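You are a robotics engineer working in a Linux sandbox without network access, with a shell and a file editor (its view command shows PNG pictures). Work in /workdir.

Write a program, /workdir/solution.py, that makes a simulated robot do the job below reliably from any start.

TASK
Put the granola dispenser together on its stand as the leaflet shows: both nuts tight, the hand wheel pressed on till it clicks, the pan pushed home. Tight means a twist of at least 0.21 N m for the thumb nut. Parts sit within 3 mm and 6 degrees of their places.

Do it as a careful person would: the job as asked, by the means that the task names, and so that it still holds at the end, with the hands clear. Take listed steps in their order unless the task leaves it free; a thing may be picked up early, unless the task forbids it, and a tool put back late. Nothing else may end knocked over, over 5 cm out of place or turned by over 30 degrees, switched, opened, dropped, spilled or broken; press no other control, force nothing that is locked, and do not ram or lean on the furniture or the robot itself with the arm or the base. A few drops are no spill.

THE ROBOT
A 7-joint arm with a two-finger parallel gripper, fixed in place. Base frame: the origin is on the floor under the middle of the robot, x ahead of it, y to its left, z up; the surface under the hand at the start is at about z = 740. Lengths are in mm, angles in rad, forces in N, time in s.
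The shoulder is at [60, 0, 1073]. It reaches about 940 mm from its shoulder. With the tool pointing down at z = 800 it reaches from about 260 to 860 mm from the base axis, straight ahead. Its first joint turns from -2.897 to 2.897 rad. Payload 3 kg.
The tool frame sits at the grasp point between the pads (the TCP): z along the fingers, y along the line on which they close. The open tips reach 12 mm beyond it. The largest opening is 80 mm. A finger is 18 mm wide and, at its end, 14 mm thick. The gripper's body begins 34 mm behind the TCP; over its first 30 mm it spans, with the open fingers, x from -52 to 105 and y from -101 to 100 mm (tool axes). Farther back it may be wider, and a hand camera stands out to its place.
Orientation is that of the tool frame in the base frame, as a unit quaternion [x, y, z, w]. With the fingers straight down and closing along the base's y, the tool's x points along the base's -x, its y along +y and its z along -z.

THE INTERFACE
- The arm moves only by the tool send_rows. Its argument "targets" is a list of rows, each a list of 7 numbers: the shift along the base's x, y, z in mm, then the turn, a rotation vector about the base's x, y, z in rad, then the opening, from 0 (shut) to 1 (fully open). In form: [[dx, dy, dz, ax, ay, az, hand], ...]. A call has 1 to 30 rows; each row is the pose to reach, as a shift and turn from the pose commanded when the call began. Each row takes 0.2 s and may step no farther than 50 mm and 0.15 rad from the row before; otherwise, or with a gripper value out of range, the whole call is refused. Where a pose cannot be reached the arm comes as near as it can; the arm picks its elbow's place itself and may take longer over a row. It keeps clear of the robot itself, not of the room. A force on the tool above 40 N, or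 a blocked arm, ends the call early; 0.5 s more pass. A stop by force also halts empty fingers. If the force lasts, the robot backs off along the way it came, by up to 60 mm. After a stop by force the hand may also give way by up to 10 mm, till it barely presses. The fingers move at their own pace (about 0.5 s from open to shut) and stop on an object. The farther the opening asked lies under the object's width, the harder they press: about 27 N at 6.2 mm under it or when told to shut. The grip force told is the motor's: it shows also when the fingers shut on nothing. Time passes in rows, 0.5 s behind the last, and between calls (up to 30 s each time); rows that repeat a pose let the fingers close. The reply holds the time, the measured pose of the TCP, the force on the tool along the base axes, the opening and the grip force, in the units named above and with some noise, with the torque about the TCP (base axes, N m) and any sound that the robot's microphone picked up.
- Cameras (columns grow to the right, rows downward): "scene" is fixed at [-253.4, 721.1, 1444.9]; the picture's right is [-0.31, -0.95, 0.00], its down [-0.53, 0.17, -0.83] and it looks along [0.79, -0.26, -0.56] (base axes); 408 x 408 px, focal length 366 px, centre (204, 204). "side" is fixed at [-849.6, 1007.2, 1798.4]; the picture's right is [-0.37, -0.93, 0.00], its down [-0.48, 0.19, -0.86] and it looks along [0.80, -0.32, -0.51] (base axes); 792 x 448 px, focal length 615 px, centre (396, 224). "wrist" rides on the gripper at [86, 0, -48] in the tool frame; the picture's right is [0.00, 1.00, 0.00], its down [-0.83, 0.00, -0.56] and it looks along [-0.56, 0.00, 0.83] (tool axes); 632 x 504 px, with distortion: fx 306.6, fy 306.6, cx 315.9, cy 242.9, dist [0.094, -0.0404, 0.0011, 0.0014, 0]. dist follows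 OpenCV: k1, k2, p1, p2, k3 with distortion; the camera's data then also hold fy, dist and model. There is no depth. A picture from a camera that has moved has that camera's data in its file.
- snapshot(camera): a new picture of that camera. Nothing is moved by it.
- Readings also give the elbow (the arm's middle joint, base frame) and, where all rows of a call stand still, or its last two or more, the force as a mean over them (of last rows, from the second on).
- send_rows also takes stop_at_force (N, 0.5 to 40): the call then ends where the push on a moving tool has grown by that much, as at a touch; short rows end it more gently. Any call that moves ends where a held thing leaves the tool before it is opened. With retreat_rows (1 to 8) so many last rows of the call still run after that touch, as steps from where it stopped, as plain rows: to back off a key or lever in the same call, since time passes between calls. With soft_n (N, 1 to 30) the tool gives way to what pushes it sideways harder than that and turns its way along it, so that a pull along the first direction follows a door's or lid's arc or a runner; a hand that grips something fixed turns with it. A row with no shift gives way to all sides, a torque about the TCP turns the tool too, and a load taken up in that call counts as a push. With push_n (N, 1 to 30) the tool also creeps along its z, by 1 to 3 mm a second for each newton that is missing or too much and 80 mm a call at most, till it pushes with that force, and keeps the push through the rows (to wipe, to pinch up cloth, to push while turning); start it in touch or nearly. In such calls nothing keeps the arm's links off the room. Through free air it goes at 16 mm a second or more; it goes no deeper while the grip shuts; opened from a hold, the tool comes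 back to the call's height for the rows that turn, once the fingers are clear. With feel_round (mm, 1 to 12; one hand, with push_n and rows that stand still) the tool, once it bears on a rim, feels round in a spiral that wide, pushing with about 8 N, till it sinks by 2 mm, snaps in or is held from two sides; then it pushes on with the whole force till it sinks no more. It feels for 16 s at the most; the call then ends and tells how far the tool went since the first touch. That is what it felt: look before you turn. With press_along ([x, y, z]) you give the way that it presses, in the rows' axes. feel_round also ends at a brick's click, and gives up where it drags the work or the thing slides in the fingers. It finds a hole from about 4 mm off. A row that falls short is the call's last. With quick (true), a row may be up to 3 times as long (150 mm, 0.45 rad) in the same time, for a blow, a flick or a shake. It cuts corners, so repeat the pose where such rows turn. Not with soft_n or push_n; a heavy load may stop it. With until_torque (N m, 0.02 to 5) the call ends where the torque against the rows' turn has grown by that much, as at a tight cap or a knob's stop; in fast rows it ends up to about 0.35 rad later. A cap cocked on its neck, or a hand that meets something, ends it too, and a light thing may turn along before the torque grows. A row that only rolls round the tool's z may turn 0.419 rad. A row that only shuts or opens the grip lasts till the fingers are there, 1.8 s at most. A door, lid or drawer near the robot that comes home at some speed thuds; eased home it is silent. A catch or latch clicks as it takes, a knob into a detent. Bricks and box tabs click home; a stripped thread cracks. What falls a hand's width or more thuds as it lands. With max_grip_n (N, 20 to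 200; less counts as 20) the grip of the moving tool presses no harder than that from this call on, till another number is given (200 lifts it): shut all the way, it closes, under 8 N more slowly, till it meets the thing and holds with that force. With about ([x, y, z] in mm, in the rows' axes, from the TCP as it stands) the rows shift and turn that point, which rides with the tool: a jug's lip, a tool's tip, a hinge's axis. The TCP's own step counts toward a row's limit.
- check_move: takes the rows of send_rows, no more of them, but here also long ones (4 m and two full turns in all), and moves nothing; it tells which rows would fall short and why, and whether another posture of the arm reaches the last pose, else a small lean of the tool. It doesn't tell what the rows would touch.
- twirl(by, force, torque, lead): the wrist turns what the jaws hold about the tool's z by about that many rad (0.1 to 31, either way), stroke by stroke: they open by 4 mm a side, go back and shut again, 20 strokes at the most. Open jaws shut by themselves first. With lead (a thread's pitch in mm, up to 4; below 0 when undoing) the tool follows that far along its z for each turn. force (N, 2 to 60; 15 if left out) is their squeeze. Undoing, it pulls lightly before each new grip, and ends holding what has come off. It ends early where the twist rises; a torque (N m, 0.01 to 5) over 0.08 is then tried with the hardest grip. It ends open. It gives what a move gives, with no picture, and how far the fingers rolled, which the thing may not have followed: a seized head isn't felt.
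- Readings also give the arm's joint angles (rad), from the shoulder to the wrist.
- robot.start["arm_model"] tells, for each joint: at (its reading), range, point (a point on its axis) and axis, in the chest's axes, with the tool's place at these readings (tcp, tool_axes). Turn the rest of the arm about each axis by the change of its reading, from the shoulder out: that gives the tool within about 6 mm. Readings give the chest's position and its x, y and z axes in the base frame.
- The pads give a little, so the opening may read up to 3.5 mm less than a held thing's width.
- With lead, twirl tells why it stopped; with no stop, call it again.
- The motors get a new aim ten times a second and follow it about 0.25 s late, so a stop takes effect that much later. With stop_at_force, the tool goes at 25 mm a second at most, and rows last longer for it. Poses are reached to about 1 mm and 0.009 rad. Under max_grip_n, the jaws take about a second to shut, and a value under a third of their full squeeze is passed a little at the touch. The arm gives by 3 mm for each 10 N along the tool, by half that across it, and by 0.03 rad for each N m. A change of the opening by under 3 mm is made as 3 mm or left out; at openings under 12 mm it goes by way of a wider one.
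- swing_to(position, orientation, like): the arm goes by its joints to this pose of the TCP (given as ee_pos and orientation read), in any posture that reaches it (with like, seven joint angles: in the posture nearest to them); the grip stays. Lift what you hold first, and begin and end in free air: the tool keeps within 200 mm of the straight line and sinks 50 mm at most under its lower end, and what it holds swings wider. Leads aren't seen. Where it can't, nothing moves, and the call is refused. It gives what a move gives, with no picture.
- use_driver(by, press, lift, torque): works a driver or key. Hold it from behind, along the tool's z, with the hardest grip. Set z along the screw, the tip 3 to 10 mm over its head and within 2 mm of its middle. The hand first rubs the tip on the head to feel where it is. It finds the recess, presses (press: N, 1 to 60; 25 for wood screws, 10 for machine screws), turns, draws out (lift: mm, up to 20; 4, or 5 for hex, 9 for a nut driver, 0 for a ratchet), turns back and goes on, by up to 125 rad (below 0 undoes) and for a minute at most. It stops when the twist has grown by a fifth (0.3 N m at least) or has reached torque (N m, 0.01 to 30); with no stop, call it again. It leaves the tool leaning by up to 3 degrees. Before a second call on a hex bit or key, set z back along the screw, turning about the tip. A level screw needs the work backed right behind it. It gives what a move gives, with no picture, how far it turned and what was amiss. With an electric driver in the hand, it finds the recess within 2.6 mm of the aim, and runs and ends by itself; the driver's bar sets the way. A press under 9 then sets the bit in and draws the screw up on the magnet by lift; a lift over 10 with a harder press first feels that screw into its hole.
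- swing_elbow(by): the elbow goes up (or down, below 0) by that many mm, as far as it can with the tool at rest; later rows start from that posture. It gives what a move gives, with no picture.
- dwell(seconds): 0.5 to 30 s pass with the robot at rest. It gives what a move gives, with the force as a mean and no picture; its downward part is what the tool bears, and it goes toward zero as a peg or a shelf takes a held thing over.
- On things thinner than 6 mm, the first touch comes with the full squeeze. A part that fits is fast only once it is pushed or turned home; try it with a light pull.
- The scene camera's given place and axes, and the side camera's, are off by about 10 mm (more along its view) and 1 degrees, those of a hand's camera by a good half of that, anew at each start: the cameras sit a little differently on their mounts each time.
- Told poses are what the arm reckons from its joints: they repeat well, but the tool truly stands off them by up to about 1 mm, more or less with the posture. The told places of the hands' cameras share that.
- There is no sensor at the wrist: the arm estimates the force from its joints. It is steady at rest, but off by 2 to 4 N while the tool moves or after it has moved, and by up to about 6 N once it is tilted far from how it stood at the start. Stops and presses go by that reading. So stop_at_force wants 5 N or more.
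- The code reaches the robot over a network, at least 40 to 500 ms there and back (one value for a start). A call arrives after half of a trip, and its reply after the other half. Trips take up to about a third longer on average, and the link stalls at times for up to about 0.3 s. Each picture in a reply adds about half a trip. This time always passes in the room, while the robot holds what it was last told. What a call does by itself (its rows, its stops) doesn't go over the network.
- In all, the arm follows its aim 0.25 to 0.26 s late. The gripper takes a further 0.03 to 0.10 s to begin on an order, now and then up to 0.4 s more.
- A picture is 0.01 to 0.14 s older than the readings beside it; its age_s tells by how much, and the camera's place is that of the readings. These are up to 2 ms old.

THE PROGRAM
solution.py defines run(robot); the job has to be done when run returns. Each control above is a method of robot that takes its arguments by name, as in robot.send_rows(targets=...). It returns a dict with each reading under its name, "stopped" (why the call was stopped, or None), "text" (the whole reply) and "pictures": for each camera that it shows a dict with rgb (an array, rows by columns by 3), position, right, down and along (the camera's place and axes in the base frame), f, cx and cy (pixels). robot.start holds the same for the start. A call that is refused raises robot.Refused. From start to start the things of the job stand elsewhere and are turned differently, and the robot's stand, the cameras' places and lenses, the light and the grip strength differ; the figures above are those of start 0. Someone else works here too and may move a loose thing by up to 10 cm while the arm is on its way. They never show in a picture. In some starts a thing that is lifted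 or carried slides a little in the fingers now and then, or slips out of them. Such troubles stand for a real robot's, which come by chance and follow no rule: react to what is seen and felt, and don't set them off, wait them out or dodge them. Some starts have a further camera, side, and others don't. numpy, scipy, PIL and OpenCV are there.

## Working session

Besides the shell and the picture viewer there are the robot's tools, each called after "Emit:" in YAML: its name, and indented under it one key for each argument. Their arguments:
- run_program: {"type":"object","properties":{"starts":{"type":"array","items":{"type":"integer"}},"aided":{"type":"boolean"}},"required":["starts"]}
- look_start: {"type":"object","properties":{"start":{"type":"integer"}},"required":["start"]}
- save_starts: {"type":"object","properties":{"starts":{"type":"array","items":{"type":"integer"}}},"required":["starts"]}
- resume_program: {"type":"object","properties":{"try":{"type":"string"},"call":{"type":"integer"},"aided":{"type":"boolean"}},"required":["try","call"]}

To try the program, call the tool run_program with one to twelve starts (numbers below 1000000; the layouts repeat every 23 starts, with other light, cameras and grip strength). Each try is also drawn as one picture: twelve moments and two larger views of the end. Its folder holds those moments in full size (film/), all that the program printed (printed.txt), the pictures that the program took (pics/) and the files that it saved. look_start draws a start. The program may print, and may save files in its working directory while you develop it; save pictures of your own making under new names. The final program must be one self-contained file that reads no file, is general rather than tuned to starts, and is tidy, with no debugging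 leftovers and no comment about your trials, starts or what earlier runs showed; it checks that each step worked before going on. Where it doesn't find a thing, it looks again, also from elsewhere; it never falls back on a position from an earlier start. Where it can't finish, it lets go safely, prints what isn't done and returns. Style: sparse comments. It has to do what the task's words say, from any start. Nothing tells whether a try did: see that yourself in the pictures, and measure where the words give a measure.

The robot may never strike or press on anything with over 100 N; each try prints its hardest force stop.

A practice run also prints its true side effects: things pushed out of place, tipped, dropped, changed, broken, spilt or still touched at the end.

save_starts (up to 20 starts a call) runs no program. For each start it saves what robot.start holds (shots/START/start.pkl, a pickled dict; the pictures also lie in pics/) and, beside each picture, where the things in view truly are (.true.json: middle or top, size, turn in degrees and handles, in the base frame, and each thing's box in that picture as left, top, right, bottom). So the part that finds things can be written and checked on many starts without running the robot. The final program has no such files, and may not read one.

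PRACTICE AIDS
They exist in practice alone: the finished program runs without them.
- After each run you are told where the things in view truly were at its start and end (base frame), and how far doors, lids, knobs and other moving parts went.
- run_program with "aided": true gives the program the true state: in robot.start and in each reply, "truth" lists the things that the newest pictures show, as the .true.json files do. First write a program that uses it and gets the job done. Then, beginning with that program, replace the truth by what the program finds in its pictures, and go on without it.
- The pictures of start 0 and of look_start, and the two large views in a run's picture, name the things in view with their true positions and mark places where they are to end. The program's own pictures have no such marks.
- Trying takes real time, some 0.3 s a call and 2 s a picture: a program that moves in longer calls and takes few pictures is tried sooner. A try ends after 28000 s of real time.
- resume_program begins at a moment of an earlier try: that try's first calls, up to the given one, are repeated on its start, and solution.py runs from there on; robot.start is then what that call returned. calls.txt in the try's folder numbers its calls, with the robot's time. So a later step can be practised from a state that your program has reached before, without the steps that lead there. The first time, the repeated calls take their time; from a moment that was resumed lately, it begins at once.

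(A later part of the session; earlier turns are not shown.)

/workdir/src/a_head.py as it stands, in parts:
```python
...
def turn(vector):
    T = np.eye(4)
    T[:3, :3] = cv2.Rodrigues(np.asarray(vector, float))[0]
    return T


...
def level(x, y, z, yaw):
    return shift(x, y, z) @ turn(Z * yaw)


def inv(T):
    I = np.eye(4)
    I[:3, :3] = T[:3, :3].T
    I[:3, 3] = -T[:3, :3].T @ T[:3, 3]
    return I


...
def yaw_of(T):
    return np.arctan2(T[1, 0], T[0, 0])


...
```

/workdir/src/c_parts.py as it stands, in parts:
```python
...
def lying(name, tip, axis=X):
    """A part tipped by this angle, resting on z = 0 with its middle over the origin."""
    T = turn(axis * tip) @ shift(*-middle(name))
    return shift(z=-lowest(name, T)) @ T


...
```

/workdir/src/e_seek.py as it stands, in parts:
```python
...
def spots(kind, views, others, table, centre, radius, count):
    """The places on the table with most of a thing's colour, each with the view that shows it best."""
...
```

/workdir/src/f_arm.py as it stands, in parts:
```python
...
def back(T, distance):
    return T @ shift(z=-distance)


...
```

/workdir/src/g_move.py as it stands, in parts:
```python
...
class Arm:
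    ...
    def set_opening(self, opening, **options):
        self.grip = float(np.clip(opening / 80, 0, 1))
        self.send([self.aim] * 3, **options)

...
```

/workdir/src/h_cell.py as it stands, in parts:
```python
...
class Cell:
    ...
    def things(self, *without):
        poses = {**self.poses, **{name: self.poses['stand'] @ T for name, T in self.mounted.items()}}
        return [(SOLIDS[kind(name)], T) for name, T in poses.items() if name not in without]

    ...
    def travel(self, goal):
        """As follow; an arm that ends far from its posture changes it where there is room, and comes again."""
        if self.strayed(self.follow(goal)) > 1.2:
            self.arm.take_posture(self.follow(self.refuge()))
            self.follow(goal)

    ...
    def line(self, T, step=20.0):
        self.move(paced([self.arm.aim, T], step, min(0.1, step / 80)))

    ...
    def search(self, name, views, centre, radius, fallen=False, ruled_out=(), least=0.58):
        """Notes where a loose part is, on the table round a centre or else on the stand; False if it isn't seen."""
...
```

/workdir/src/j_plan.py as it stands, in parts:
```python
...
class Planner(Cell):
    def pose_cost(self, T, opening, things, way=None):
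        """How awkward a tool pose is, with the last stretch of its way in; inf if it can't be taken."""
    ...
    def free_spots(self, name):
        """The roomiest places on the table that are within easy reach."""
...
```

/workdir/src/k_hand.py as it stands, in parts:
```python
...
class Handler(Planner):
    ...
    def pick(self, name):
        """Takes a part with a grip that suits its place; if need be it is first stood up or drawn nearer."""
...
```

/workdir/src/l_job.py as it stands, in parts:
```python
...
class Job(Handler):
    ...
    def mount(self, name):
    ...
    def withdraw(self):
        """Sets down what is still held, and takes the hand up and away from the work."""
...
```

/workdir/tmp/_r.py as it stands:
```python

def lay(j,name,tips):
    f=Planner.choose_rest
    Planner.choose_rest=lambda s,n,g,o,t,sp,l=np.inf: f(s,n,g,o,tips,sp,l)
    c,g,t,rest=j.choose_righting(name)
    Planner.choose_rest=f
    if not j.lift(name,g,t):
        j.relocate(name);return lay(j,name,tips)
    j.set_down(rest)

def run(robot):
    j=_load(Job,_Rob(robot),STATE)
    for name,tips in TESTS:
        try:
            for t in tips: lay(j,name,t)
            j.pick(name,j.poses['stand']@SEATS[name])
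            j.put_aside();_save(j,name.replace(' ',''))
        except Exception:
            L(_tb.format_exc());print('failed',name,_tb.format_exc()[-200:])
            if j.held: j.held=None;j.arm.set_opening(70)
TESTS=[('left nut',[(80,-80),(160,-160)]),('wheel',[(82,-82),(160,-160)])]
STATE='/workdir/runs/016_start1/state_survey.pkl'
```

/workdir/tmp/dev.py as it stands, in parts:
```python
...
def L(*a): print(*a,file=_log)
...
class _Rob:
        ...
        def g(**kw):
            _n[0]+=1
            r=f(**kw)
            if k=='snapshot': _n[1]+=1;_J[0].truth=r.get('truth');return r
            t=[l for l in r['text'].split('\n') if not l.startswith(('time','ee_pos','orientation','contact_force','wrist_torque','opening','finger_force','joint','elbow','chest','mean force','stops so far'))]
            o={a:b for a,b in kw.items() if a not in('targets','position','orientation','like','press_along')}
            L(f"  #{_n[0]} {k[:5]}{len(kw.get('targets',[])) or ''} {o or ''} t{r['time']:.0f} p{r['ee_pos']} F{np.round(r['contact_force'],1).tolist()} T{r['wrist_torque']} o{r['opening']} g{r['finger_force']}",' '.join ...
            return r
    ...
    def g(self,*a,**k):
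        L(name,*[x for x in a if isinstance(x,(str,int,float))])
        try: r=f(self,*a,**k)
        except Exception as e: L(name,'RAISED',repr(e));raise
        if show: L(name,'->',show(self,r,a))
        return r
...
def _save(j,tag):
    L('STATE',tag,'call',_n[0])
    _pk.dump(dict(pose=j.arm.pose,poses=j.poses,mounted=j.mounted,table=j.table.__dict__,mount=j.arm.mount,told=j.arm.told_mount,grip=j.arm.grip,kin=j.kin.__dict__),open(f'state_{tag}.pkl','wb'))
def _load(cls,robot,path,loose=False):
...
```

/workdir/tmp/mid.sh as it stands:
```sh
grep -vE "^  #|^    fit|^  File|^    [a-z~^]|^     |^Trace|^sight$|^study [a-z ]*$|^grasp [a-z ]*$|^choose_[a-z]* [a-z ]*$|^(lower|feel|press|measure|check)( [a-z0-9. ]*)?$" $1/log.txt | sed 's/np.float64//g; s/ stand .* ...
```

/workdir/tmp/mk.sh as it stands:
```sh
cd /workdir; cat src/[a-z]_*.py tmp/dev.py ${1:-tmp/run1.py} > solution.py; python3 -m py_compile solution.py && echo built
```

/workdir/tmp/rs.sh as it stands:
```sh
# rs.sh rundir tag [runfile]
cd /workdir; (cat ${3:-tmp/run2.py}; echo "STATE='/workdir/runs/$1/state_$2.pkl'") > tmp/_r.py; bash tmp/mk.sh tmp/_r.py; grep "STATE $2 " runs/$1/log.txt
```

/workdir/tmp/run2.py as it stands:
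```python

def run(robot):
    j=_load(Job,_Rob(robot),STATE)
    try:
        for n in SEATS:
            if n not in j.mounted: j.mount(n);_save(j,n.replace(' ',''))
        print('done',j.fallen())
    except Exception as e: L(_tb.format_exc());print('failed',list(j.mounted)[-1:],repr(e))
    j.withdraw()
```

Emit:
run_program:
  starts: [69,72,77,78,79,80,81,82,83,84]

```text
start 69: the program ran to its end; ended at 1040 s after 464 calls; force stops 0; side effects: none; picture: runs/030_start69/film.png
truly, at the start (base frame, mm): steel spout middle [435.0, 398.0, 760.0], turned -26.0 degrees; wheel housing middle [292.0, 566.0, 762.0], turned -76.0 degrees; housing cover middle [421.0, 611.0, 760.0], turned -34.0 degrees; paddle wheel middle [531.0, 539.0, 761.0], turned -32.0 degrees; sealing collar middle [629.0, 232.0, 751.0], turned -15.0 degrees; clear hopper middle [782.0, 278.0, 799.0], turned -37.0 degrees; hopper lid middle [887.0, 162.0, 756.0], turned -46.0 degrees; spill pan middle [474.0, 717.0, 748.0], turned 51.0 degrees; granola name tag middle [610.0, 590.0, 764.0], turned -32.0 degrees; thumb nut middle [703.0, 83.0, 747.0], turned -28.0 degrees; thumb nut middle [766.0, 72.0, 747.0], turned -66.0 degrees; black hand wheel middle [635.0, 108.0, 753.0], turned -43.0 degrees
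truly, at the end (base frame, mm): steel spout middle [640.0, 400.0, 847.0], turned -70.0 degrees; wheel housing middle [640.0, 400.0, 877.0], turned -45.0 degrees; housing cover middle [640.0, 401.0, 919.0], turned -45.0 degrees; paddle wheel middle [634.0, 394.0, 892.0], turned -45.0 degrees; sealing collar middle [640.0, 401.0, 937.0], turned -15.0 degrees; clear hopper middle [640.0, 401.0, 984.0], turned -30.0 degrees; hopper lid middle [640.0, 401.0, 1048.0], turned -30.0 degrees; spill pan middle [634.0, 394.0, 756.0], turned -45.0 degrees; granola name tag middle [532.0, 419.0, 772.0], turned -45.0 degrees; thumb nut middle [685.0, 354.0, 915.0], turned 135.0 degrees; thumb nut middle [595.0, 445.0, 915.0], turned 97.0 degrees; black hand wheel middle [607.0, 366.0, 892.0], turned -45.0 degrees
done []

start 72: the program ran to its end; ended at 1234 s after 500 calls; force stops 0; side effects: none; picture: runs/030_start72/film.png
truly, at the start (base frame, mm): steel spout middle [428.0, 416.0, 760.0], turned -54.0 degrees; wheel housing middle [336.0, 573.0, 762.0], turned -57.0 degrees; housing cover middle [406.0, 640.0, 760.0], turned -45.0 degrees; paddle wheel middle [516.0, 534.0, 761.0], turned -28.0 degrees; sealing collar middle [591.0, 272.0, 751.0], turned -36.0 degrees; clear hopper middle [785.0, 292.0, 799.0], turned -58.0 degrees; hopper lid middle [910.0, 175.0, 756.0], turned -41.0 degrees; spill pan middle [487.0, 689.0, 748.0], turned 43.0 degrees; granola name tag middle [594.0, 592.0, 764.0], turned -33.0 degrees; thumb nut middle [659.0, 137.0, 747.0], turned -65.0 degrees; thumb nut middle [759.0, 82.0, 747.0], turned -44.0 degrees; black hand wheel middle [735.0, 164.0, 753.0], turned -32.0 degrees
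truly, at the end (base frame, mm): steel spout middle [640.0, 400.0, 847.0], turned -99.0 degrees; wheel housing middle [640.0, 400.0, 877.0], turned -45.0 degrees; housing cover middle [640.0, 401.0, 919.0], turned -45.0 degrees; paddle wheel middle [634.0, 394.0, 892.0], turned -46.0 degrees; sealing collar middle [641.0, 401.0, 937.0], turned -37.0 degrees; clear hopper middle [641.0, 401.0, 984.0], turned -44.0 degrees; hopper lid middle [642.0, 401.0, 1048.0], turned -26.0 degrees; spill pan middle [634.0, 394.0, 756.0], turned -45.0 degrees; granola name tag middle [533.0, 419.0, 772.0], turned -45.0 degrees; thumb nut middle [685.0, 354.0, 915.0], turned 91.0 degrees; thumb nut middle [595.0, 445.0, 915.0], turned 131.0 degrees; black hand wheel middle [606.0, 367.0, 892.0], turned -46.0 degrees
done []

start 77: the program ran to its end; ended at 1246 s after 524 calls; force stops 0; side effects: none; picture: runs/030_start77/film.png
truly, at the start (base frame, mm): steel spout middle [448.0, 386.0, 760.0], turned -16.0 degrees; wheel housing middle [296.0, 446.0, 762.0], turned -16.0 degrees; housing cover middle [415.0, 638.0, 760.0], turned -47.0 degrees; paddle wheel middle [485.0, 541.0, 761.0], turned -42.0 degrees; sealing collar middle [610.0, 203.0, 751.0], turned -46.0 degrees; clear hopper middle [775.0, 291.0, 799.0], turned -49.0 degrees; hopper lid middle [905.0, 205.0, 756.0], turned -71.0 degrees; spill pan middle [491.0, 702.0, 748.0], turned 39.0 degrees; granola name tag middle [640.0, 616.0, 764.0], turned -32.0 degrees; thumb nut middle [709.0, 99.0, 747.0], turned -41.0 degrees; thumb nut middle [783.0, 74.0, 747.0], turned -37.0 degrees; black hand wheel middle [692.0, 174.0, 753.0], turned -73.0 degrees
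truly, at the end (base frame, mm): steel spout middle [639.0, 400.0, 847.0], turned -61.0 degrees; wheel housing middle [640.0, 400.0, 877.0], turned -45.0 degrees; housing cover middle [640.0, 400.0, 919.0], turned -45.0 degrees; paddle wheel middle [634.0, 394.0, 892.0], turned -46.0 degrees; sealing collar middle [640.0, 401.0, 937.0], turned 160.0 degrees; clear hopper middle [639.0, 401.0, 984.0], turned -45.0 degrees; hopper lid middle [639.0, 401.0, 1048.0], turned 64.0 degrees; spill pan middle [635.0, 393.0, 756.0], turned -45.0 degrees; granola name tag middle [533.0, 419.0, 772.0], turned -45.0 degrees; thumb nut middle [685.0, 354.0, 915.0], turned 109.0 degrees; thumb nut middle [595.0, 445.0, 915.0], turned 129.0 degrees; black hand wheel middle [606.0, 366.0, 892.0], turned -46.0 degrees
done []

start 78: the program ran to its end; ended at 906 s after 393 calls; force stops 0; side effects: granola seal on the floor; picture: runs/030_start78/film.png
truly, at the start (base frame, mm): steel spout middle [448.0, 372.0, 760.0], turned -42.0 degrees; wheel housing middle [288.0, 529.0, 762.0], turned -17.0 degrees; housing cover middle [366.0, 655.0, 760.0], turned -40.0 degrees; paddle wheel middle [505.0, 549.0, 761.0], turned -22.0 degrees; sealing collar middle [564.0, 239.0, 751.0], turned -38.0 degrees; clear hopper middle [820.0, 317.0, 799.0], turned -48.0 degrees; hopper lid middle [896.0, 177.0, 756.0], turned -50.0 degrees; spill pan middle [477.0, 718.0, 748.0], turned 53.0 degrees; granola name tag middle [562.0, 617.0, 764.0], turned -53.0 degrees; thumb nut middle [769.0, 87.0, 747.0], turned -61.0 degrees; thumb nut middle [714.0, 53.0, 747.0], turned -51.0 degrees; black hand wheel middle [659.0, 175.0, 753.0], turned -32.0 degrees
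truly, at the end (base frame, mm): 
failed ['wheel'] Lost('it was not found')

start 79: the program ran to its end; ended at 994 s after 452 calls; force stops 0; side effects: none; picture: runs/030_start79/film.png
truly, at the start (base frame, mm): steel spout middle [430.0, 314.0, 760.0], turned -54.0 degrees; wheel housing middle [339.0, 548.0, 762.0], turned -30.0 degrees; housing cover middle [374.0, 675.0, 760.0], turned -48.0 degrees; paddle wheel middle [536.0, 543.0, 761.0], turned -39.0 degrees; sealing collar middle [566.0, 258.0, 751.0], turned -75.0 degrees; clear hopper middle [769.0, 290.0, 799.0], turned -43.0 degrees; hopper lid middle [917.0, 231.0, 756.0], turned -55.0 degrees; spill pan middle [475.0, 714.0, 748.0], turned 47.0 degrees; granola name tag middle [651.0, 596.0, 764.0], turned -55.0 degrees; thumb nut middle [773.0, 89.0, 747.0], turned -22.0 degrees; thumb nut middle [844.0, 104.0, 747.0], turned -18.0 degrees; black hand wheel middle [619.0, 151.0, 753.0], turned -11.0 degrees
truly, at the end (base frame, mm): steel spout middle [639.0, 400.0, 847.0], turned -99.0 degrees; wheel housing middle [640.0, 400.0, 877.0], turned -45.0 degrees; housing cover middle [639.0, 400.0, 919.0], turned -45.0 degrees; paddle wheel middle [633.0, 394.0, 892.0], turned -45.0 degrees; sealing collar middle [639.0, 401.0, 937.0], turned -75.0 degrees; clear hopper middle [639.0, 400.0, 984.0], turned -31.0 degrees; hopper lid middle [640.0, 400.0, 1048.0], turned 64.0 degrees; spill pan middle [634.0, 394.0, 756.0], turned -45.0 degrees; granola name tag middle [533.0, 419.0, 772.0], turned -45.0 degrees; thumb nut middle [595.0, 445.0, 915.0], turned 150.0 degrees; thumb nut middle [685.0, 354.0, 915.0], turned 139.0 degrees; black hand wheel middle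 [606.0, 366.0, 892.0], turned -45.0 degrees
done []

start 80: the program ran to its end; ended at 940 s after 403 calls; force stops 0; side effects: none; picture: runs/030_start80/film.png
truly, at the start (base frame, mm): steel spout middle [489.0, 355.0, 760.0], turned -46.0 degrees; wheel housing middle [288.0, 571.0, 762.0], turned -68.0 degrees; housing cover middle [386.0, 659.0, 760.0], turned -47.0 degrees; paddle wheel middle [497.0, 534.0, 761.0], turned -7.0 degrees; sealing collar middle [657.0, 239.0, 751.0], turned -70.0 degrees; clear hopper middle [784.0, 285.0, 799.0], turned -38.0 degrees; hopper lid middle [875.0, 186.0, 756.0], turned -45.0 degrees; spill pan middle [477.0, 705.0, 748.0], turned 47.0 degrees; granola name tag middle [574.0, 591.0, 764.0], turned -26.0 degrees; thumb nut middle [814.0, 103.0, 747.0], turned -55.0 degrees; thumb nut middle [830.0, 46.0, 747.0], turned -38.0 degrees; black hand wheel middle [686.0, 151.0, 753.0], turned -73.0 degrees
truly, at the end (base frame, mm): steel spout middle [640.0, 399.0, 847.0], turned -90.0 degrees; wheel housing middle [640.0, 399.0, 877.0], turned -46.0 degrees; housing cover middle [640.0, 400.0, 919.0], turned -45.0 degrees; paddle wheel middle [634.0, 393.0, 892.0], turned -44.0 degrees; sealing collar middle [641.0, 399.0, 937.0], turned -86.0 degrees; clear hopper middle [640.0, 399.0, 984.0], turned -17.0 degrees; hopper lid middle [640.0, 398.0, 1048.0], turned -30.0 degrees; spill pan middle [634.0, 394.0, 756.0], turned -45.0 degrees; granola name tag middle [533.0, 419.0, 772.0], turned -45.0 degrees; thumb nut middle [595.0, 445.0, 915.0], turned 100.0 degrees; thumb nut middle [685.0, 354.0, 915.0], turned 136.0 degrees; black hand wheel middle [607.0, 365.0, 892.0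], turned -44.0 degrees
done []

start 81: the program ran to its end; ended at 965 s after 428 calls; force stops 0; side effects: none; picture: runs/030_start81/film.png
truly, at the start (base frame, mm): steel spout middle [485.0, 331.0, 760.0], turned -68.0 degrees; wheel housing middle [340.0, 546.0, 762.0], turned -70.0 degrees; housing cover middle [379.0, 663.0, 760.0], turned -46.0 degrees; paddle wheel middle [504.0, 554.0, 761.0], turned -62.0 degrees; sealing collar middle [598.0, 181.0, 751.0], turned -35.0 degrees; clear hopper middle [830.0, 313.0, 799.0], turned -46.0 degrees; hopper lid middle [898.0, 174.0, 756.0], turned -46.0 degrees; spill pan middle [464.0, 724.0, 748.0], turned 51.0 degrees; granola name tag middle [560.0, 623.0, 764.0], turned -55.0 degrees; thumb nut middle [802.0, 117.0, 747.0], turned -38.0 degrees; thumb nut middle [736.0, 59.0, 747.0], turned -23.0 degrees; black hand wheel middle [643.0, 113.0, 753.0], turned -35.0 degrees
truly, at the end (base frame, mm): steel spout middle [640.0, 400.0, 847.0], turned -113.0 degrees; wheel housing middle [641.0, 400.0, 877.0], turned -45.0 degrees; housing cover middle [640.0, 401.0, 919.0], turned -45.0 degrees; paddle wheel middle [634.0, 394.0, 892.0], turned -44.0 degrees; sealing collar middle [640.0, 401.0, 937.0], turned -20.0 degrees; clear hopper middle [640.0, 400.0, 984.0], turned 45.0 degrees; hopper lid middle [640.0, 400.0, 1048.0], turned -30.0 degrees; spill pan middle [634.0, 394.0, 756.0], turned -45.0 degrees; granola name tag middle [533.0, 419.0, 772.0], turned -45.0 degrees; thumb nut middle [595.0, 445.0, 915.0], turned 120.0 degrees; thumb nut middle [685.0, 354.0, 915.0], turned 144.0 degrees; black hand wheel middle [607.0, 366.0, 892.0], turned -44.0 degrees
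done []

start 82: the program ran to its end; ended at 864 s after 404 calls; force stops 0; side effects: none; picture: runs/030_start82/film.png
truly, at the start (base frame, mm): steel spout middle [433.0, 350.0, 760.0], turned -29.0 degrees; wheel housing middle [333.0, 460.0, 762.0], turned -48.0 degrees; housing cover middle [348.0, 620.0, 760.0], turned -15.0 degrees; paddle wheel middle [511.0, 543.0, 761.0], turned -48.0 degrees; sealing collar middle [573.0, 260.0, 751.0], turned -8.0 degrees; clear hopper middle [804.0, 310.0, 799.0], turned -41.0 degrees; hopper lid middle [885.0, 158.0, 756.0], turned -38.0 degrees; spill pan middle [492.0, 683.0, 748.0], turned 46.0 degrees; granola name tag middle [625.0, 604.0, 764.0], turned -22.0 degrees; thumb nut middle [773.0, 86.0, 747.0], turned -34.0 degrees; thumb nut middle [702.0, 51.0, 747.0], turned -24.0 degrees; black hand wheel middle [639.0, 105.0, 753.0], turned -68.0 degrees
truly, at the end (base frame, mm): steel spout middle [640.0, 400.0, 847.0], turned -74.0 degrees; wheel housing middle [640.0, 399.0, 877.0], turned -45.0 degrees; housing cover middle [641.0, 400.0, 919.0], turned -45.0 degrees; paddle wheel middle [634.0, 393.0, 892.0], turned -45.0 degrees; sealing collar middle [640.0, 399.0, 937.0], turned -7.0 degrees; clear hopper middle [640.0, 399.0, 984.0], turned -2.0 degrees; hopper lid middle [640.0, 399.0, 1048.0], turned -23.0 degrees; spill pan middle [634.0, 395.0, 756.0], turned -45.0 degrees; granola name tag middle [533.0, 419.0, 772.0], turned -45.0 degrees; thumb nut middle [595.0, 445.0, 915.0], turned 135.0 degrees; thumb nut middle [685.0, 354.0, 915.0], turned 147.0 degrees; black hand wheel middle [607.0, 365.0, 892.0], turned -44.0 degrees
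done []

start 83: the program ran to its end; ended at 974 s after 435 calls; force stops 0; side effects: none; picture: runs/030_start83/film.png
truly, at the start (base frame, mm): steel spout middle [446.0, 388.0, 760.0], turned -78.0 degrees; wheel housing middle [305.0, 462.0, 762.0], turned -21.0 degrees; housing cover middle [339.0, 610.0, 760.0], turned -23.0 degrees; paddle wheel middle [491.0, 550.0, 761.0], turned -38.0 degrees; sealing collar middle [532.0, 221.0, 751.0], turned -40.0 degrees; clear hopper middle [783.0, 263.0, 799.0], turned -44.0 degrees; hopper lid middle [898.0, 185.0, 756.0], turned -34.0 degrees; spill pan middle [493.0, 707.0, 748.0], turned 43.0 degrees; granola name tag middle [604.0, 603.0, 764.0], turned -72.0 degrees; thumb nut middle [778.0, 95.0, 747.0], turned -45.0 degrees; thumb nut middle [784.0, 23.0, 747.0], turned -44.0 degrees; black hand wheel middle [651.0, 142.0, 753.0], turned -50.0 degrees
truly, at the end (base frame, mm): steel spout middle [640.0, 400.0, 847.0], turned -123.0 degrees; wheel housing middle [640.0, 400.0, 877.0], turned -45.0 degrees; housing cover middle [641.0, 400.0, 919.0], turned -45.0 degrees; paddle wheel middle [634.0, 393.0, 892.0], turned -43.0 degrees; sealing collar middle [640.0, 400.0, 937.0], turned -40.0 degrees; clear hopper middle [640.0, 400.0, 984.0], turned -31.0 degrees; hopper lid middle [640.0, 400.0, 1048.0], turned -19.0 degrees; spill pan middle [635.0, 393.0, 756.0], turned -45.0 degrees; granola name tag middle [532.0, 419.0, 772.0], turned -45.0 degrees; thumb nut middle [595.0, 445.0, 915.0], turned 90.0 degrees; thumb nut middle [685.0, 354.0, 915.0], turned 127.0 degrees; black hand wheel middle [607.0, 365.0, 892.0], turned -43.0 degrees
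done []

start 84: the program ran to its end; ended at 1021 s after 482 calls; force stops 0; side effects: none; picture: runs/030_start84/film.png
truly, at the start (base frame, mm): steel spout middle [445.0, 429.0, 760.0], turned -45.0 degrees; wheel housing middle [325.0, 531.0, 762.0], turned -70.0 degrees; housing cover middle [385.0, 650.0, 760.0], turned -54.0 degrees; paddle wheel middle [509.0, 535.0, 761.0], turned -36.0 degrees; sealing collar middle [563.0, 167.0, 751.0], turned -22.0 degrees; clear hopper middle [795.0, 288.0, 799.0], turned -53.0 degrees; hopper lid middle [902.0, 192.0, 756.0], turned -26.0 degrees; spill pan middle [478.0, 708.0, 748.0], turned 44.0 degrees; granola name tag middle [569.0, 635.0, 764.0], turned -23.0 degrees; thumb nut middle [698.0, 86.0, 747.0], turned -57.0 degrees; thumb nut middle [769.0, -17.0, 747.0], turned -11.0 degrees; black hand wheel middle [643.0, 124.0, 753.0], turned -58.0 degrees
truly, at the end (base frame, mm): steel spout middle [640.0, 399.0, 847.0], turned -91.0 degrees; wheel housing middle [640.0, 400.0, 877.0], turned -45.0 degrees; housing cover middle [639.0, 399.0, 919.0], turned -45.0 degrees; paddle wheel middle [633.0, 393.0, 892.0], turned -45.0 degrees; sealing collar middle [639.0, 400.0, 937.0], turned -7.0 degrees; clear hopper middle [639.0, 399.0, 984.0], turned -29.0 degrees; hopper lid middle [639.0, 399.0, 1048.0], turned -11.0 degrees; spill pan middle [635.0, 394.0, 756.0], turned -45.0 degrees; granola name tag middle [533.0, 419.0, 772.0], turned -45.0 degrees; thumb nut middle [595.0, 445.0, 915.0], turned 99.0 degrees; thumb nut middle [685.0, 354.0, 915.0], turned 151.0 degrees; black hand wheel middle [606.0, 365.0, 892.0], turned -45.0 degrees
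done []
```

```bash
cd /workdir; sed -n '/STATE wheel/,$p' runs/030_start78/log.txt | sed 's/np.float64//g' | cut -c1-190 | head -24; bash tmp/mid.sh runs/030_start78 | sed -n '/STATE wheel/,$p' | grep -c study; echo; grep -H "left the tool" runs/030_*/log.txt | sed -E 's/runs.030_start//; s/.log.txt: +/ /; s/ F\[.*\] o/ o/' | cut -c1-120; echo; grep -h -A1 "^study lid" runs/030_*/log.txt | tail -3; for d in runs/030_*; do grep "^study ->" $d/log.txt | tail -1 | sed 's/np.float64//'; done
```

```text
STATE wheel call 308
pick collar
grasp collar collar
  #309 send_3  t610 p[597.4, 312.0, 892.0] F[-2.2, 0.0, -1.3] T[0.19, 0.13, -0.14] o73.1 g0.1 
  #310 send_24  t616 p[563.9, 238.9, 827.3] F[0.7, -0.9, -1.5] T[0.06, 0.2, 0.07] o73.1 g0.0 
    fit81 asm q0.90 d -0.3 -0.0 0.5 / 0.0 -0.1 -0.1
  #312 send_3  t617 p[563.2, 238.8, 822.0] F[-0.1, -0.6, -1.1] T[0.06, -0.02, -0.01] o73.1 g0.0 
  #313 send_5 {'stop_at_force': 8} t619 p[564.0, 239.4, 796.8] F[0.1, -1.6, -1.3] T[0.26, 0.2, 0.05] o73.1 g0.1 
  #314 send_12 {'stop_at_force': 7} t622 p[563.2, 238.9, 767.1] F[-0.2, -0.9, 0.2] T[0.19, 0.06, 0.08] o73.1 g0.0 
  #315 send_3  t623 p[563.2, 238.9, 767.1] F[-0.4, -1.0, 0.1] T[0.18, 0.04, 0.08] o56.3 g37.0 
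grasp -> (True, 't0/a0 w57')
  #316 send_4  t624 p[563.2, 238.7, 781.1] F[-0.3, -0.8, -0.9] T[0.08, 0.07, -0.13] o56.3 g37.1 
  #317 send_6  t626 p[563.6, 238.9, 826.3] F[-0.1, -0.4, -0.4] T[-0.03, 0.13, -0.08] o56.3 g37.0 
insert 2.0
  #318 send_14  t629 p[617.0, 333.4, 1004.2] F[0.8, -0.6, -0.8] T[0.13, 0.16, 0.04] o0.0 g28.5 heard: thud stopped in row 11: the held thing left the tool
insert RAISED Slipped('it slipped out of the fingers')
recover
NOTE recover Slipped('it slipped out of the fingers') collar
pick collar
relocate collar
  #319 send_7  t631 p[493.4, 218.3, 1040.1] F[0.5, -1.2, -1.7] T[0.1, 0.23, 0.03] o0.0 g29.0 heard: thud
    seek collar 0.00 None
    seek collar 0.00 None
  #321 send_5  t633 p[549.3, 307.1, 1039.6] F[-0.1, -1.9, -0.4] T[0.19, 0.12, 0.1] o0.0 g27.9 
0

69 #370 send_23  t827 p[839.9, 242.8, 1110.3] o0.0 g22.8 heard: thud stopped in row 14: the held thing left the tool
72 #443 send_4  t1094 p[522.0, 430.5, 832.9] o0.0 g28.8 stopped in row 4: the held thing left the tool
77 #25 send_6  t71 p[446.8, 386.0, 830.8] o0.0 g34.1 stopped in row 5: the held thing left the tool
77 #345 send_15  t808 p[634.3, 287.7, 1003.4] o0.0 g34.1 heard: thud stopped in row 11: the held thing left the tool
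78 #318 send_14  t629 p[617.0, 333.4, 1004.2] o0.0 g28.5 heard: thud stopped in row 11: the held thing left the tool
83 #362 send_30  t778 p[444.3, 321.2, 915.5] o0.0 g28.3 heard: thud stopped in row 18: the held thing left the tool

--
study lid
  #477 send_30  t1012 p[440.2, 323.1, 1228.0] F[-0.2, 1.4, -0.1] T[-0.21, -0.12, -0.13] o13.4 g0.2 
study -> ((0.8), 'tip', 0, '640.4 402.5 1031.2 / 0.2 -0.4 29.6')
study -> ((0.8), 'tip', 1, '642.2 402.6 1031.7 / 0.4 -0.4 29.9')
study -> ((0.78), 'tip', 1, '638.7 402.3 1031.8 / 0.2 -0.5 -44.9')
study -> ((0.83), 'tip', 0, '639.8 400.5 1032.2 / -0.1 0.2 -45.0')
study -> ((0.82), 'tip', 0, '640.0 398.7 1032.4 / 0.3 0.4 30.2')
study -> ((0.83), 'tip', 0, '640.4 400.0 1032.4 / -0.2 0.2 29.9')
study -> ((0.8), 'tip', 1, '640.4 398.8 1031.4 / 0.6 -0.2 30.3')
study -> ((0.8), 'tip', 0, '639.5 400.1 1032.0 / 0.1 0.3 29.8')
study -> ((0.76), 'tip', 1, '637.7 399.8 1031.6 / 0.5 -0.1 30.1')
```

```bash
cd /workdir && grep -h "POSTURE now" runs/030_*/log.txt | python3 -c "
import sys,re,numpy as np
for l in sys.stdin:
    a,b=[np.array(eval(x)) for x in re.findall(r'\[.*?\]',l)]
    if abs(a-b).max()>.9: print(a,b)
"; grep -c "POSTURE now" runs/030_*/log.txt | tr '\n' ' '; cat tmp/nut.py; python3 tmp/nut.py runs/030_* 2>&1 | tail -24
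```

```text
[-1.44  0.77  2.45  2.42 -0.47  1.39  0.43] [ 0.82 -0.56 -0.    2.44 -0.    1.26  0.  ]
[ 0.29  0.84  0.68  1.85 -0.37  0.46 -0.9 ] [ 0.91  0.68  0.04  1.83  0.58  0.51 -1.52]
[-0.53  0.16  1.18  2.53  0.14  0.35 -0.92] [ 0.67  0.04  0.02  2.5   0.47  0.43 -1.16]
runs/030_start69/log.txt:4 runs/030_start72/log.txt:6 runs/030_start77/log.txt:8 runs/030_start78/log.txt:5 runs/030_start79/log.txt:8 runs/030_start80/log.txt:5 runs/030_start81/log.txt:3 runs/030_start82/log.txt:5 runs/030_start83/log.txt:4 runs/030_start84/log.txt:4 import re,sys
for d in sys.argv[1:]:
    print('\n==',d,end='')
    for l in open(d+'/log.txt'):
        m=re.search(r'T\[[^,]*,[^,]*, ([-\d.]+)\] o([\d.]+)',l)
        if 'until_torque\': 0.2' in l or 'until_torque\': 0.3' in l:
            s=re.search(r'in row (\d+)',l);print('\n',l.split()[0],m[1],'o'+m[2],'STOP'+s[1] if s else '',end=' ')
        elif 'dwell' in l: print(m[1],end=' ')
        elif re.search(r'send_1 ',l): print(f'[{m[1]} o{m[2]}]',end=' ')
        elif l.startswith('STATE') and 'nut' in l: print('\n'+l.strip(),end='')
        if 'crack' in l: print('CRACK')
 #162 0.07 o27.6  
 #165 0.02 o27.2 STOP19 [0.46 o27.0] [0.5 o27.0] [0.39 o27.2] [0.44 o27.2] [0.56 o27.2] 
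STATE leftnut call 175
 #244 0.12 o28.0  
 #247 0.11 o27.6 STOP17 [0.33 o27.6] [0.34 o27.6] [0.32 o27.6] [0.38 o27.6] [0.43 o27.6] [0.42 o27.6] [0.42 o27.6] 
 #257 -0.02 o28.4 STOP2 [0.51 o28.4] 
STATE rightnut call 263
== runs/030_start84[0.06 o44.2] 
 #164 0.04 o27.2  
 #167 0.06 o27.2  
 #170 0.0 o27.6 STOP12 [-0.02 o27.6] [0.03 o27.6] [0.03 o27.6] [0.01 o27.6] [-0.07 o27.6] [-0.16 o27.6] [-0.13 o27.6] 
 #180 -0.18 o28.4 STOP8 [0.11 o28.4] [0.08 o28.4] [0.01 o28.4] [-0.15 o28.0] [-0.08 o28.0] [-0.15 o27.6] [-0.16 o27.4] 
 #190 -0.17 o27.2 STOP6 [0.4 o27.2] 
STATE leftnut call 196
 #259 0.19 o28.0  
 #263 -0.04 o27.6  
 #266 0.0 o27.2  
 #269 0.21 o27.2  
 #272 -0.26 o27.2 STOP8 [0.26 o27.2] [0.23 o27.2] [0.32 o27.2] [0.29 o27.2] [0.31 o27.2] [0.24 o27.6] [0.24 o27.8] 
 #282 -0.28 o27.2 STOP12 [0.28 o27.2] [0.38 o27.4] [0.3 o27.6] [0.25 o27.8] [0.26 o28.0] [0.24 o28.0] [0.08 o28.2] 
 #293 -0.13 o27.6 STOP2 [0.26 o27.6] [0.15 o27.8] [0.2 o28.0] [0.26 o28.0] [0.17 o28.2] [0.09 o28.0] [0.1 o28.0] 
 #303 -0.06 o27.6 STOP2 [0.37 o27.6] [0.31 o27.8] [0.19 o28.0] [0.2 o28.0] [0.15 o28.2] [0.06 o28.0] [0.01 o28.0] 
 #313 0.12 o27.4 STOP2 [0.31 o27.6] [0.27 o27.8] [0.29 o27.8] [0.36 o28.0] [0.43 o28.0] 
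STATE rightnut call 323[0.18 o27.6] 
```

```bash
cd /workdir && cat > tmp/nut2.py <<'E'
import re,sys,numpy as np
fin=[];idl=[];free=[]
for d in sys.argv[1:]:
    idle=[];cur=None;hist=[]
    for l in open(d+'/log.txt'):
        m=re.search(r'T\[[^,]*,[^,]*, ([-\d.]+)\] o([\d.]+) g([\d.]+)',l)
        if l.startswith('screw_on') and 'RAISED' not in l: idle=[];hist=[]
        elif "until_torque': 0.5" in l: idle.append(float(m[1]))
        elif "until_torque': 0.28" in l:
            s=re.search(r'in row (\d+)',l);cur=[int(s[1]) if s else 0,float(m[1]),[],float(m[3])];hist.append(cur[0])
        elif 'send_1 ' in l and cur: cur[2].append(float(m[1]))
        elif l.startswith('tighten ->'):
            if 'True' in l: fin.append((d[5:],cur,np.median(idle or [0]),list(hist)));idl.append(np.array(idle)-np.median(idle))
            cur=None
print(len(fin),'idle sd',np.std(np.concatenate(idl)).round(3),'max',np.max(np.concatenate(idl)).round(2))
print('jumps',np.round(np.sort([max(c[2])-c[1] for _,c,_,_ in fin]),2))
for d,c,i,h in fin:
    if max(c[2])-c[1]<.36 : print(d,c,round(i,2),h)
print('rounds',np.bincount([sum(x>0 for x in h) for *_,h in fin]))
E
python3 tmp/nut2.py runs/02[568]_* runs/030_*
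```

```text
70 idle sd 0.072 max 0.3
jumps [0.26 0.31 0.32 0.33 0.35 0.35 0.39 0.4  0.42 0.43 0.43 0.43 0.45 0.45
 0.46 0.47 0.47 0.47 0.47 0.48 0.49 0.49 0.49 0.5  0.5  0.53 0.53 0.53
 0.53 0.53 0.54 0.54 0.54 0.55 0.55 0.55 0.55 0.57 0.57 0.58 0.6  0.6
 0.6  0.61 0.62 0.62 0.62 0.62 0.63 0.63 0.64 0.64 0.65 0.66 0.67 0.68
 0.68 0.69 0.7  0.71 0.72 0.72 0.73 0.75 0.75 0.77 0.77 0.77 0.8  0.84]
026_start61 [4, 0.08, [0.26, 0.24, 0.41], 27.0] -0.01 [0, 0, 0, 4]
026_start61 [9, 0.16, [0.42], 26.6] 0.0 [0, 0, 0, 9]
028_start56 [3, 0.05, [0.27, 0.37], 37.0] -0.11 [0, 0, 0, 3]
028_start73 [2, -0.01, [0.34], 31.5] -0.14 [0, 0, 0, 0, 5, 2, 2, 2, 2, 2, 3, 2]
030_start72 [15, 0.1, [0.17, 0.27, 0.28, 0.32, 0.26, 0.31, 0.45], 37.2] -0.04 [5, 0, 15]
030_start84 [2, 0.12, [0.31, 0.27, 0.29, 0.36, 0.43], 33.5] -0.01 [0, 0, 0, 0, 8, 12, 2, 2, 2]
rounds [ 0 36 20  9  2  1  1  0  1]
```

```bash
cd /workdir && cat > tmp/run4.py <<'E'

def run(robot):
    j=_load(Job,_Rob(robot),STATE);n='lid'
    try:
        j.pick(n);spots=j.free_spots(n);best=(np.inf,None)
        for tip,lift,spot,yaw in product((130,-130,115,-115,105,-105),(5,20,40),spots[:1],np.arange(18)*np.pi/9):
            P=level(*spot+lift*Z,yaw)@lying(n,np.radians(tip))@turn(Z*(yaw_of(inv(j.in_hand))*0+np.pi/2))
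            c=j.pose_cost(P@inv(j.in_hand),40,j.things())+lift/5-abs(tip)/5
            if c<best[0]: best=c,P,tip,lift
        print(best[2:]);j.travel(best[1]@inv(j.in_hand));j.held=None;j.arm.set_opening(80);j.arm.line(back(j.arm.aim,70));j.clues[n]=[best[1]]
        _save(j,'upturned')
        j.mount(n);print('done')
    except Exception as e: L(_tb.format_exc());print('failed',repr(e))
    j.withdraw()
E
bash tmp/rs.sh 030_start79 hopper tmp/run4.py; grep -c snapshot runs/030_start79/calls.txt; tail -1 runs/030_start79/calls.txt; sed -n '/STATE collar/,/STATE lid/p' runs/030_start79/log.txt | grep -E "STATE|choose|grasp ->|^  #" | cut -c1-80 | sed -n '14,24p'
```

```text
built
STATE hopper call 359
74
452 993.6 s send_rows
  #355 send_19 {'stop_at_force': 6} t743 p[663.4, 356.7, 1024.4] F[1.6, 1.0, 0.4
  #356 send_3  t744 p[663.4, 356.7, 1024.4] F[1.4, 1.3, -0.2] T[0.01, 0.19, 0.05
  #357 send_3  t745 p[663.2, 356.5, 1036.4] F[-0.2, 1.0, -1.8] T[-0.24, -0.03, 0
  #358 send_5  t747 p[663.1, 356.0, 1076.7] F[0.6, 0.3, -1.7] T[-0.09, 0.25, 0.1
STATE hopper call 359
choose_draw lid
choose_draw -> (np.float64(8.0), 't-45/a0 w21.8')
  #360 send_3  t779 p[663.2, 356.0, 1076.5] F[0.7, 0.4, -1.8] T[-0.09, 0.28, 0.1
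  #361 send_30  t786 p[542.8, 137.0, 1074.9] F[2.0, -0.1, -1.7] T[0.06, 0.03, -0
  #362 send_14  t789 p[878.8, 221.0, 817.3] F[1.6, 0.1, -1.3] T[-0.09, 0.04, -0.
  #364 send_3  t791 p[882.7, 221.9, 813.8] F[1.6, -0.2, -1.1] T[-0.17, 0.17, -0.
```

```bash
cd /workdir; ls; wc -l src/*.py; cat tmp/run4.py; cat tmp/mk.sh tmp/rs.sh tmp/mid.sh tmp/brief.sh
```

```text
__pycache__
pics
runs
shots
solution.py
src
start0
tmp
   69 src/a_head.py
  182 src/b_solid.py
  121 src/c_parts.py
   84 src/d_view.py
   57 src/e_fit.py
  287 src/e_seek.py
  138 src/f_arm.py
  106 src/g_move.py
  338 src/h_cell.py
  103 src/i_grips.py
  133 src/j_plan.py
  228 src/k_hand.py
  193 src/l_job.py
   18 src/m_run.py
 2057 total

def run(robot):
    j=_load(Job,_Rob(robot),STATE);n='lid'
    try:
        j.pick(n);spots=j.free_spots(n);best=(np.inf,None)
        for tip,lift,spot,yaw in product((130,-130,115,-115,105,-105),(5,20,40),spots[:1],np.arange(18)*np.pi/9):
            P=level(*spot+lift*Z,yaw)@lying(n,np.radians(tip))@turn(Z*(yaw_of(inv(j.in_hand))*0+np.pi/2))
            c=j.pose_cost(P@inv(j.in_hand),40,j.things())+lift/5-abs(tip)/5
            if c<best[0]: best=c,P,tip,lift
        print(best[2:]);j.travel(best[1]@inv(j.in_hand));j.held=None;j.arm.set_opening(80);j.arm.line(back(j.arm.aim,70));j.clues[n]=[best[1]]
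        _save(j,'upturned')
        j.mount(n);print('done')
    except Exception as e: L(_tb.format_exc());print('failed',repr(e))
    j.withdraw()
cd /workdir; cat src/[a-z]_*.py tmp/dev.py ${1:-tmp/run1.py} > solution.py; python3 -m py_compile solution.py && echo built
# rs.sh rundir tag [runfile]
cd /workdir; (cat ${3:-tmp/run2.py}; echo "STATE='/workdir/runs/$1/state_$2.pkl'") > tmp/_r.py; bash tmp/mk.sh tmp/_r.py; grep "STATE $2 " runs/$1/log.txt
grep -vE "^  #|^    fit|^  File|^    [a-z~^]|^     |^Trace|^sight$|^study [a-z ]*$|^grasp [a-z ]*$|^choose_[a-z]* [a-z ]*$|^(lower|feel|press|measure|check)( [a-z0-9. ]*)?$" $1/log.txt | sed 's/np.float64//g; s/ stand .*//' | sed -E 's/([0-9]\.[0-9][0-9])[0-9]+/\1/g' | cut -c1-130
#!/bin/bash
# brief.sh rundir...
for d in "$@"; do echo "== $d"; grep -E "RAISED|left the tool|heard|^measure ->|^STATE|^lower ->|^feel ->|^press ->|grasp -> \(False|^choose_draw ->|^calibrate|^relocate|sight ->|^NOTE" $d/log.txt | sed 's/np.float64//g; s/ stand .*//; s/^  \(#[0-9]*\) send.* \(t[0-9]*\) p\(\[[^]]*\]\).*\] o/\1 \2 \3 o/' | awk '/^sight/{split($0,a," "); if (a[5]^2+a[6]^2+a[7]^2<6 && a[9]^2+a[10]^2+a[11]^2<9) next} {print}' | sed -E 's/([0-9]\.[0-9][0-9])[0-9]+/\1/g' | cut -c1-150; done
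```

Emit:
resume_program:
  try: "030_start79"
  call: 359

```text
start 79: the program ran to its end; ended at 878 s after 46 calls; force stops 0; side effects: none; picture: runs/031_start79/film.png
truly, at the start (base frame, mm): steel spout middle [430.0, 314.0, 760.0], turned -54.0 degrees; wheel housing middle [339.0, 548.0, 762.0], turned -30.0 degrees; housing cover middle [374.0, 675.0, 760.0], turned -48.0 degrees; paddle wheel middle [536.0, 543.0, 761.0], turned -39.0 degrees; sealing collar middle [566.0, 258.0, 751.0], turned -75.0 degrees; clear hopper middle [769.0, 290.0, 799.0], turned -43.0 degrees; hopper lid middle [917.0, 231.0, 756.0], turned -55.0 degrees; spill pan middle [475.0, 714.0, 748.0], turned 47.0 degrees; granola name tag middle [651.0, 596.0, 764.0], turned -55.0 degrees; thumb nut middle [773.0, 89.0, 747.0], turned -22.0 degrees; thumb nut middle [844.0, 104.0, 747.0], turned -18.0 degrees; black hand wheel middle [619.0, 151.0, 753.0], turned -11.0 degrees
truly, at the end (base frame, mm): steel spout middle [639.0, 400.0, 847.0], turned -99.0 degrees; wheel housing middle [640.0, 400.0, 877.0], turned -45.0 degrees; housing cover middle [639.0, 400.0, 919.0], turned -45.0 degrees; paddle wheel middle [633.0, 394.0, 892.0], turned -45.0 degrees; sealing collar middle [639.0, 401.0, 937.0], turned -75.0 degrees; clear hopper middle [639.0, 400.0, 984.0], turned -31.0 degrees; hopper lid middle [639.0, 400.0, 1048.0], turned -98.0 degrees; spill pan middle [475.0, 714.0, 748.0], turned 47.0 degrees; granola name tag middle [651.0, 596.0, 764.0], turned -55.0 degrees; thumb nut middle [595.0, 445.0, 915.0], turned 150.0 degrees; thumb nut middle [685.0, 354.0, 915.0], turned 139.0 degrees; black hand wheel middle [606.0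, 366.0, 892.0], turned -45.0 degrees
(105, 40)
done
```

```bash
cd /workdir; bash tmp/mid.sh runs/031_start79 | head -80
```

```text
RESUME off by ((0.41), (0.00))
pick lid
choose_draw -> ((8.0), 't-45/a0 w21.8')
grasp -> (True, 't-40/a0 w21.8')
STATE upturned call 15
pick lid
relocate lid
POSTURE now [0.26, -0.06, -0.5, 2.32, 0.06, 0.8, -0.89] want [-0.25, -0.05, 0.0, 2.32, 0.1, 0.81, -0.92]
POSTURE got [-0.18, -0.05, -0.06, 2.32, 0.09, 0.8, -0.91]
study -> ((0.07), 'tip', 150, '619.1 -31.2 816.4 / 141.9 -54.3 -15.0')
study -> ((0.87), 'tip', 0, '646.4 33.0 739.9 / 0.1 0.1 0.0')
grasp -> (True, 't-10/a0 w21.8')
insert 2.0
sight -> in hand -0.0 -0.4 -1.3 / -0.0 -0.1 0.0
sight -> in hand -0.0 -0.4 -1.3 / -0.0 -0.1 -0.0
lower -> ((-0.15), '0.3 -0.2 -0.2 / 0.1 -0.2 0.1')
measure -> ((0.84), '0.0 0.2 -0.5 / 0.0 -0.4 0.0')
check -> True
```

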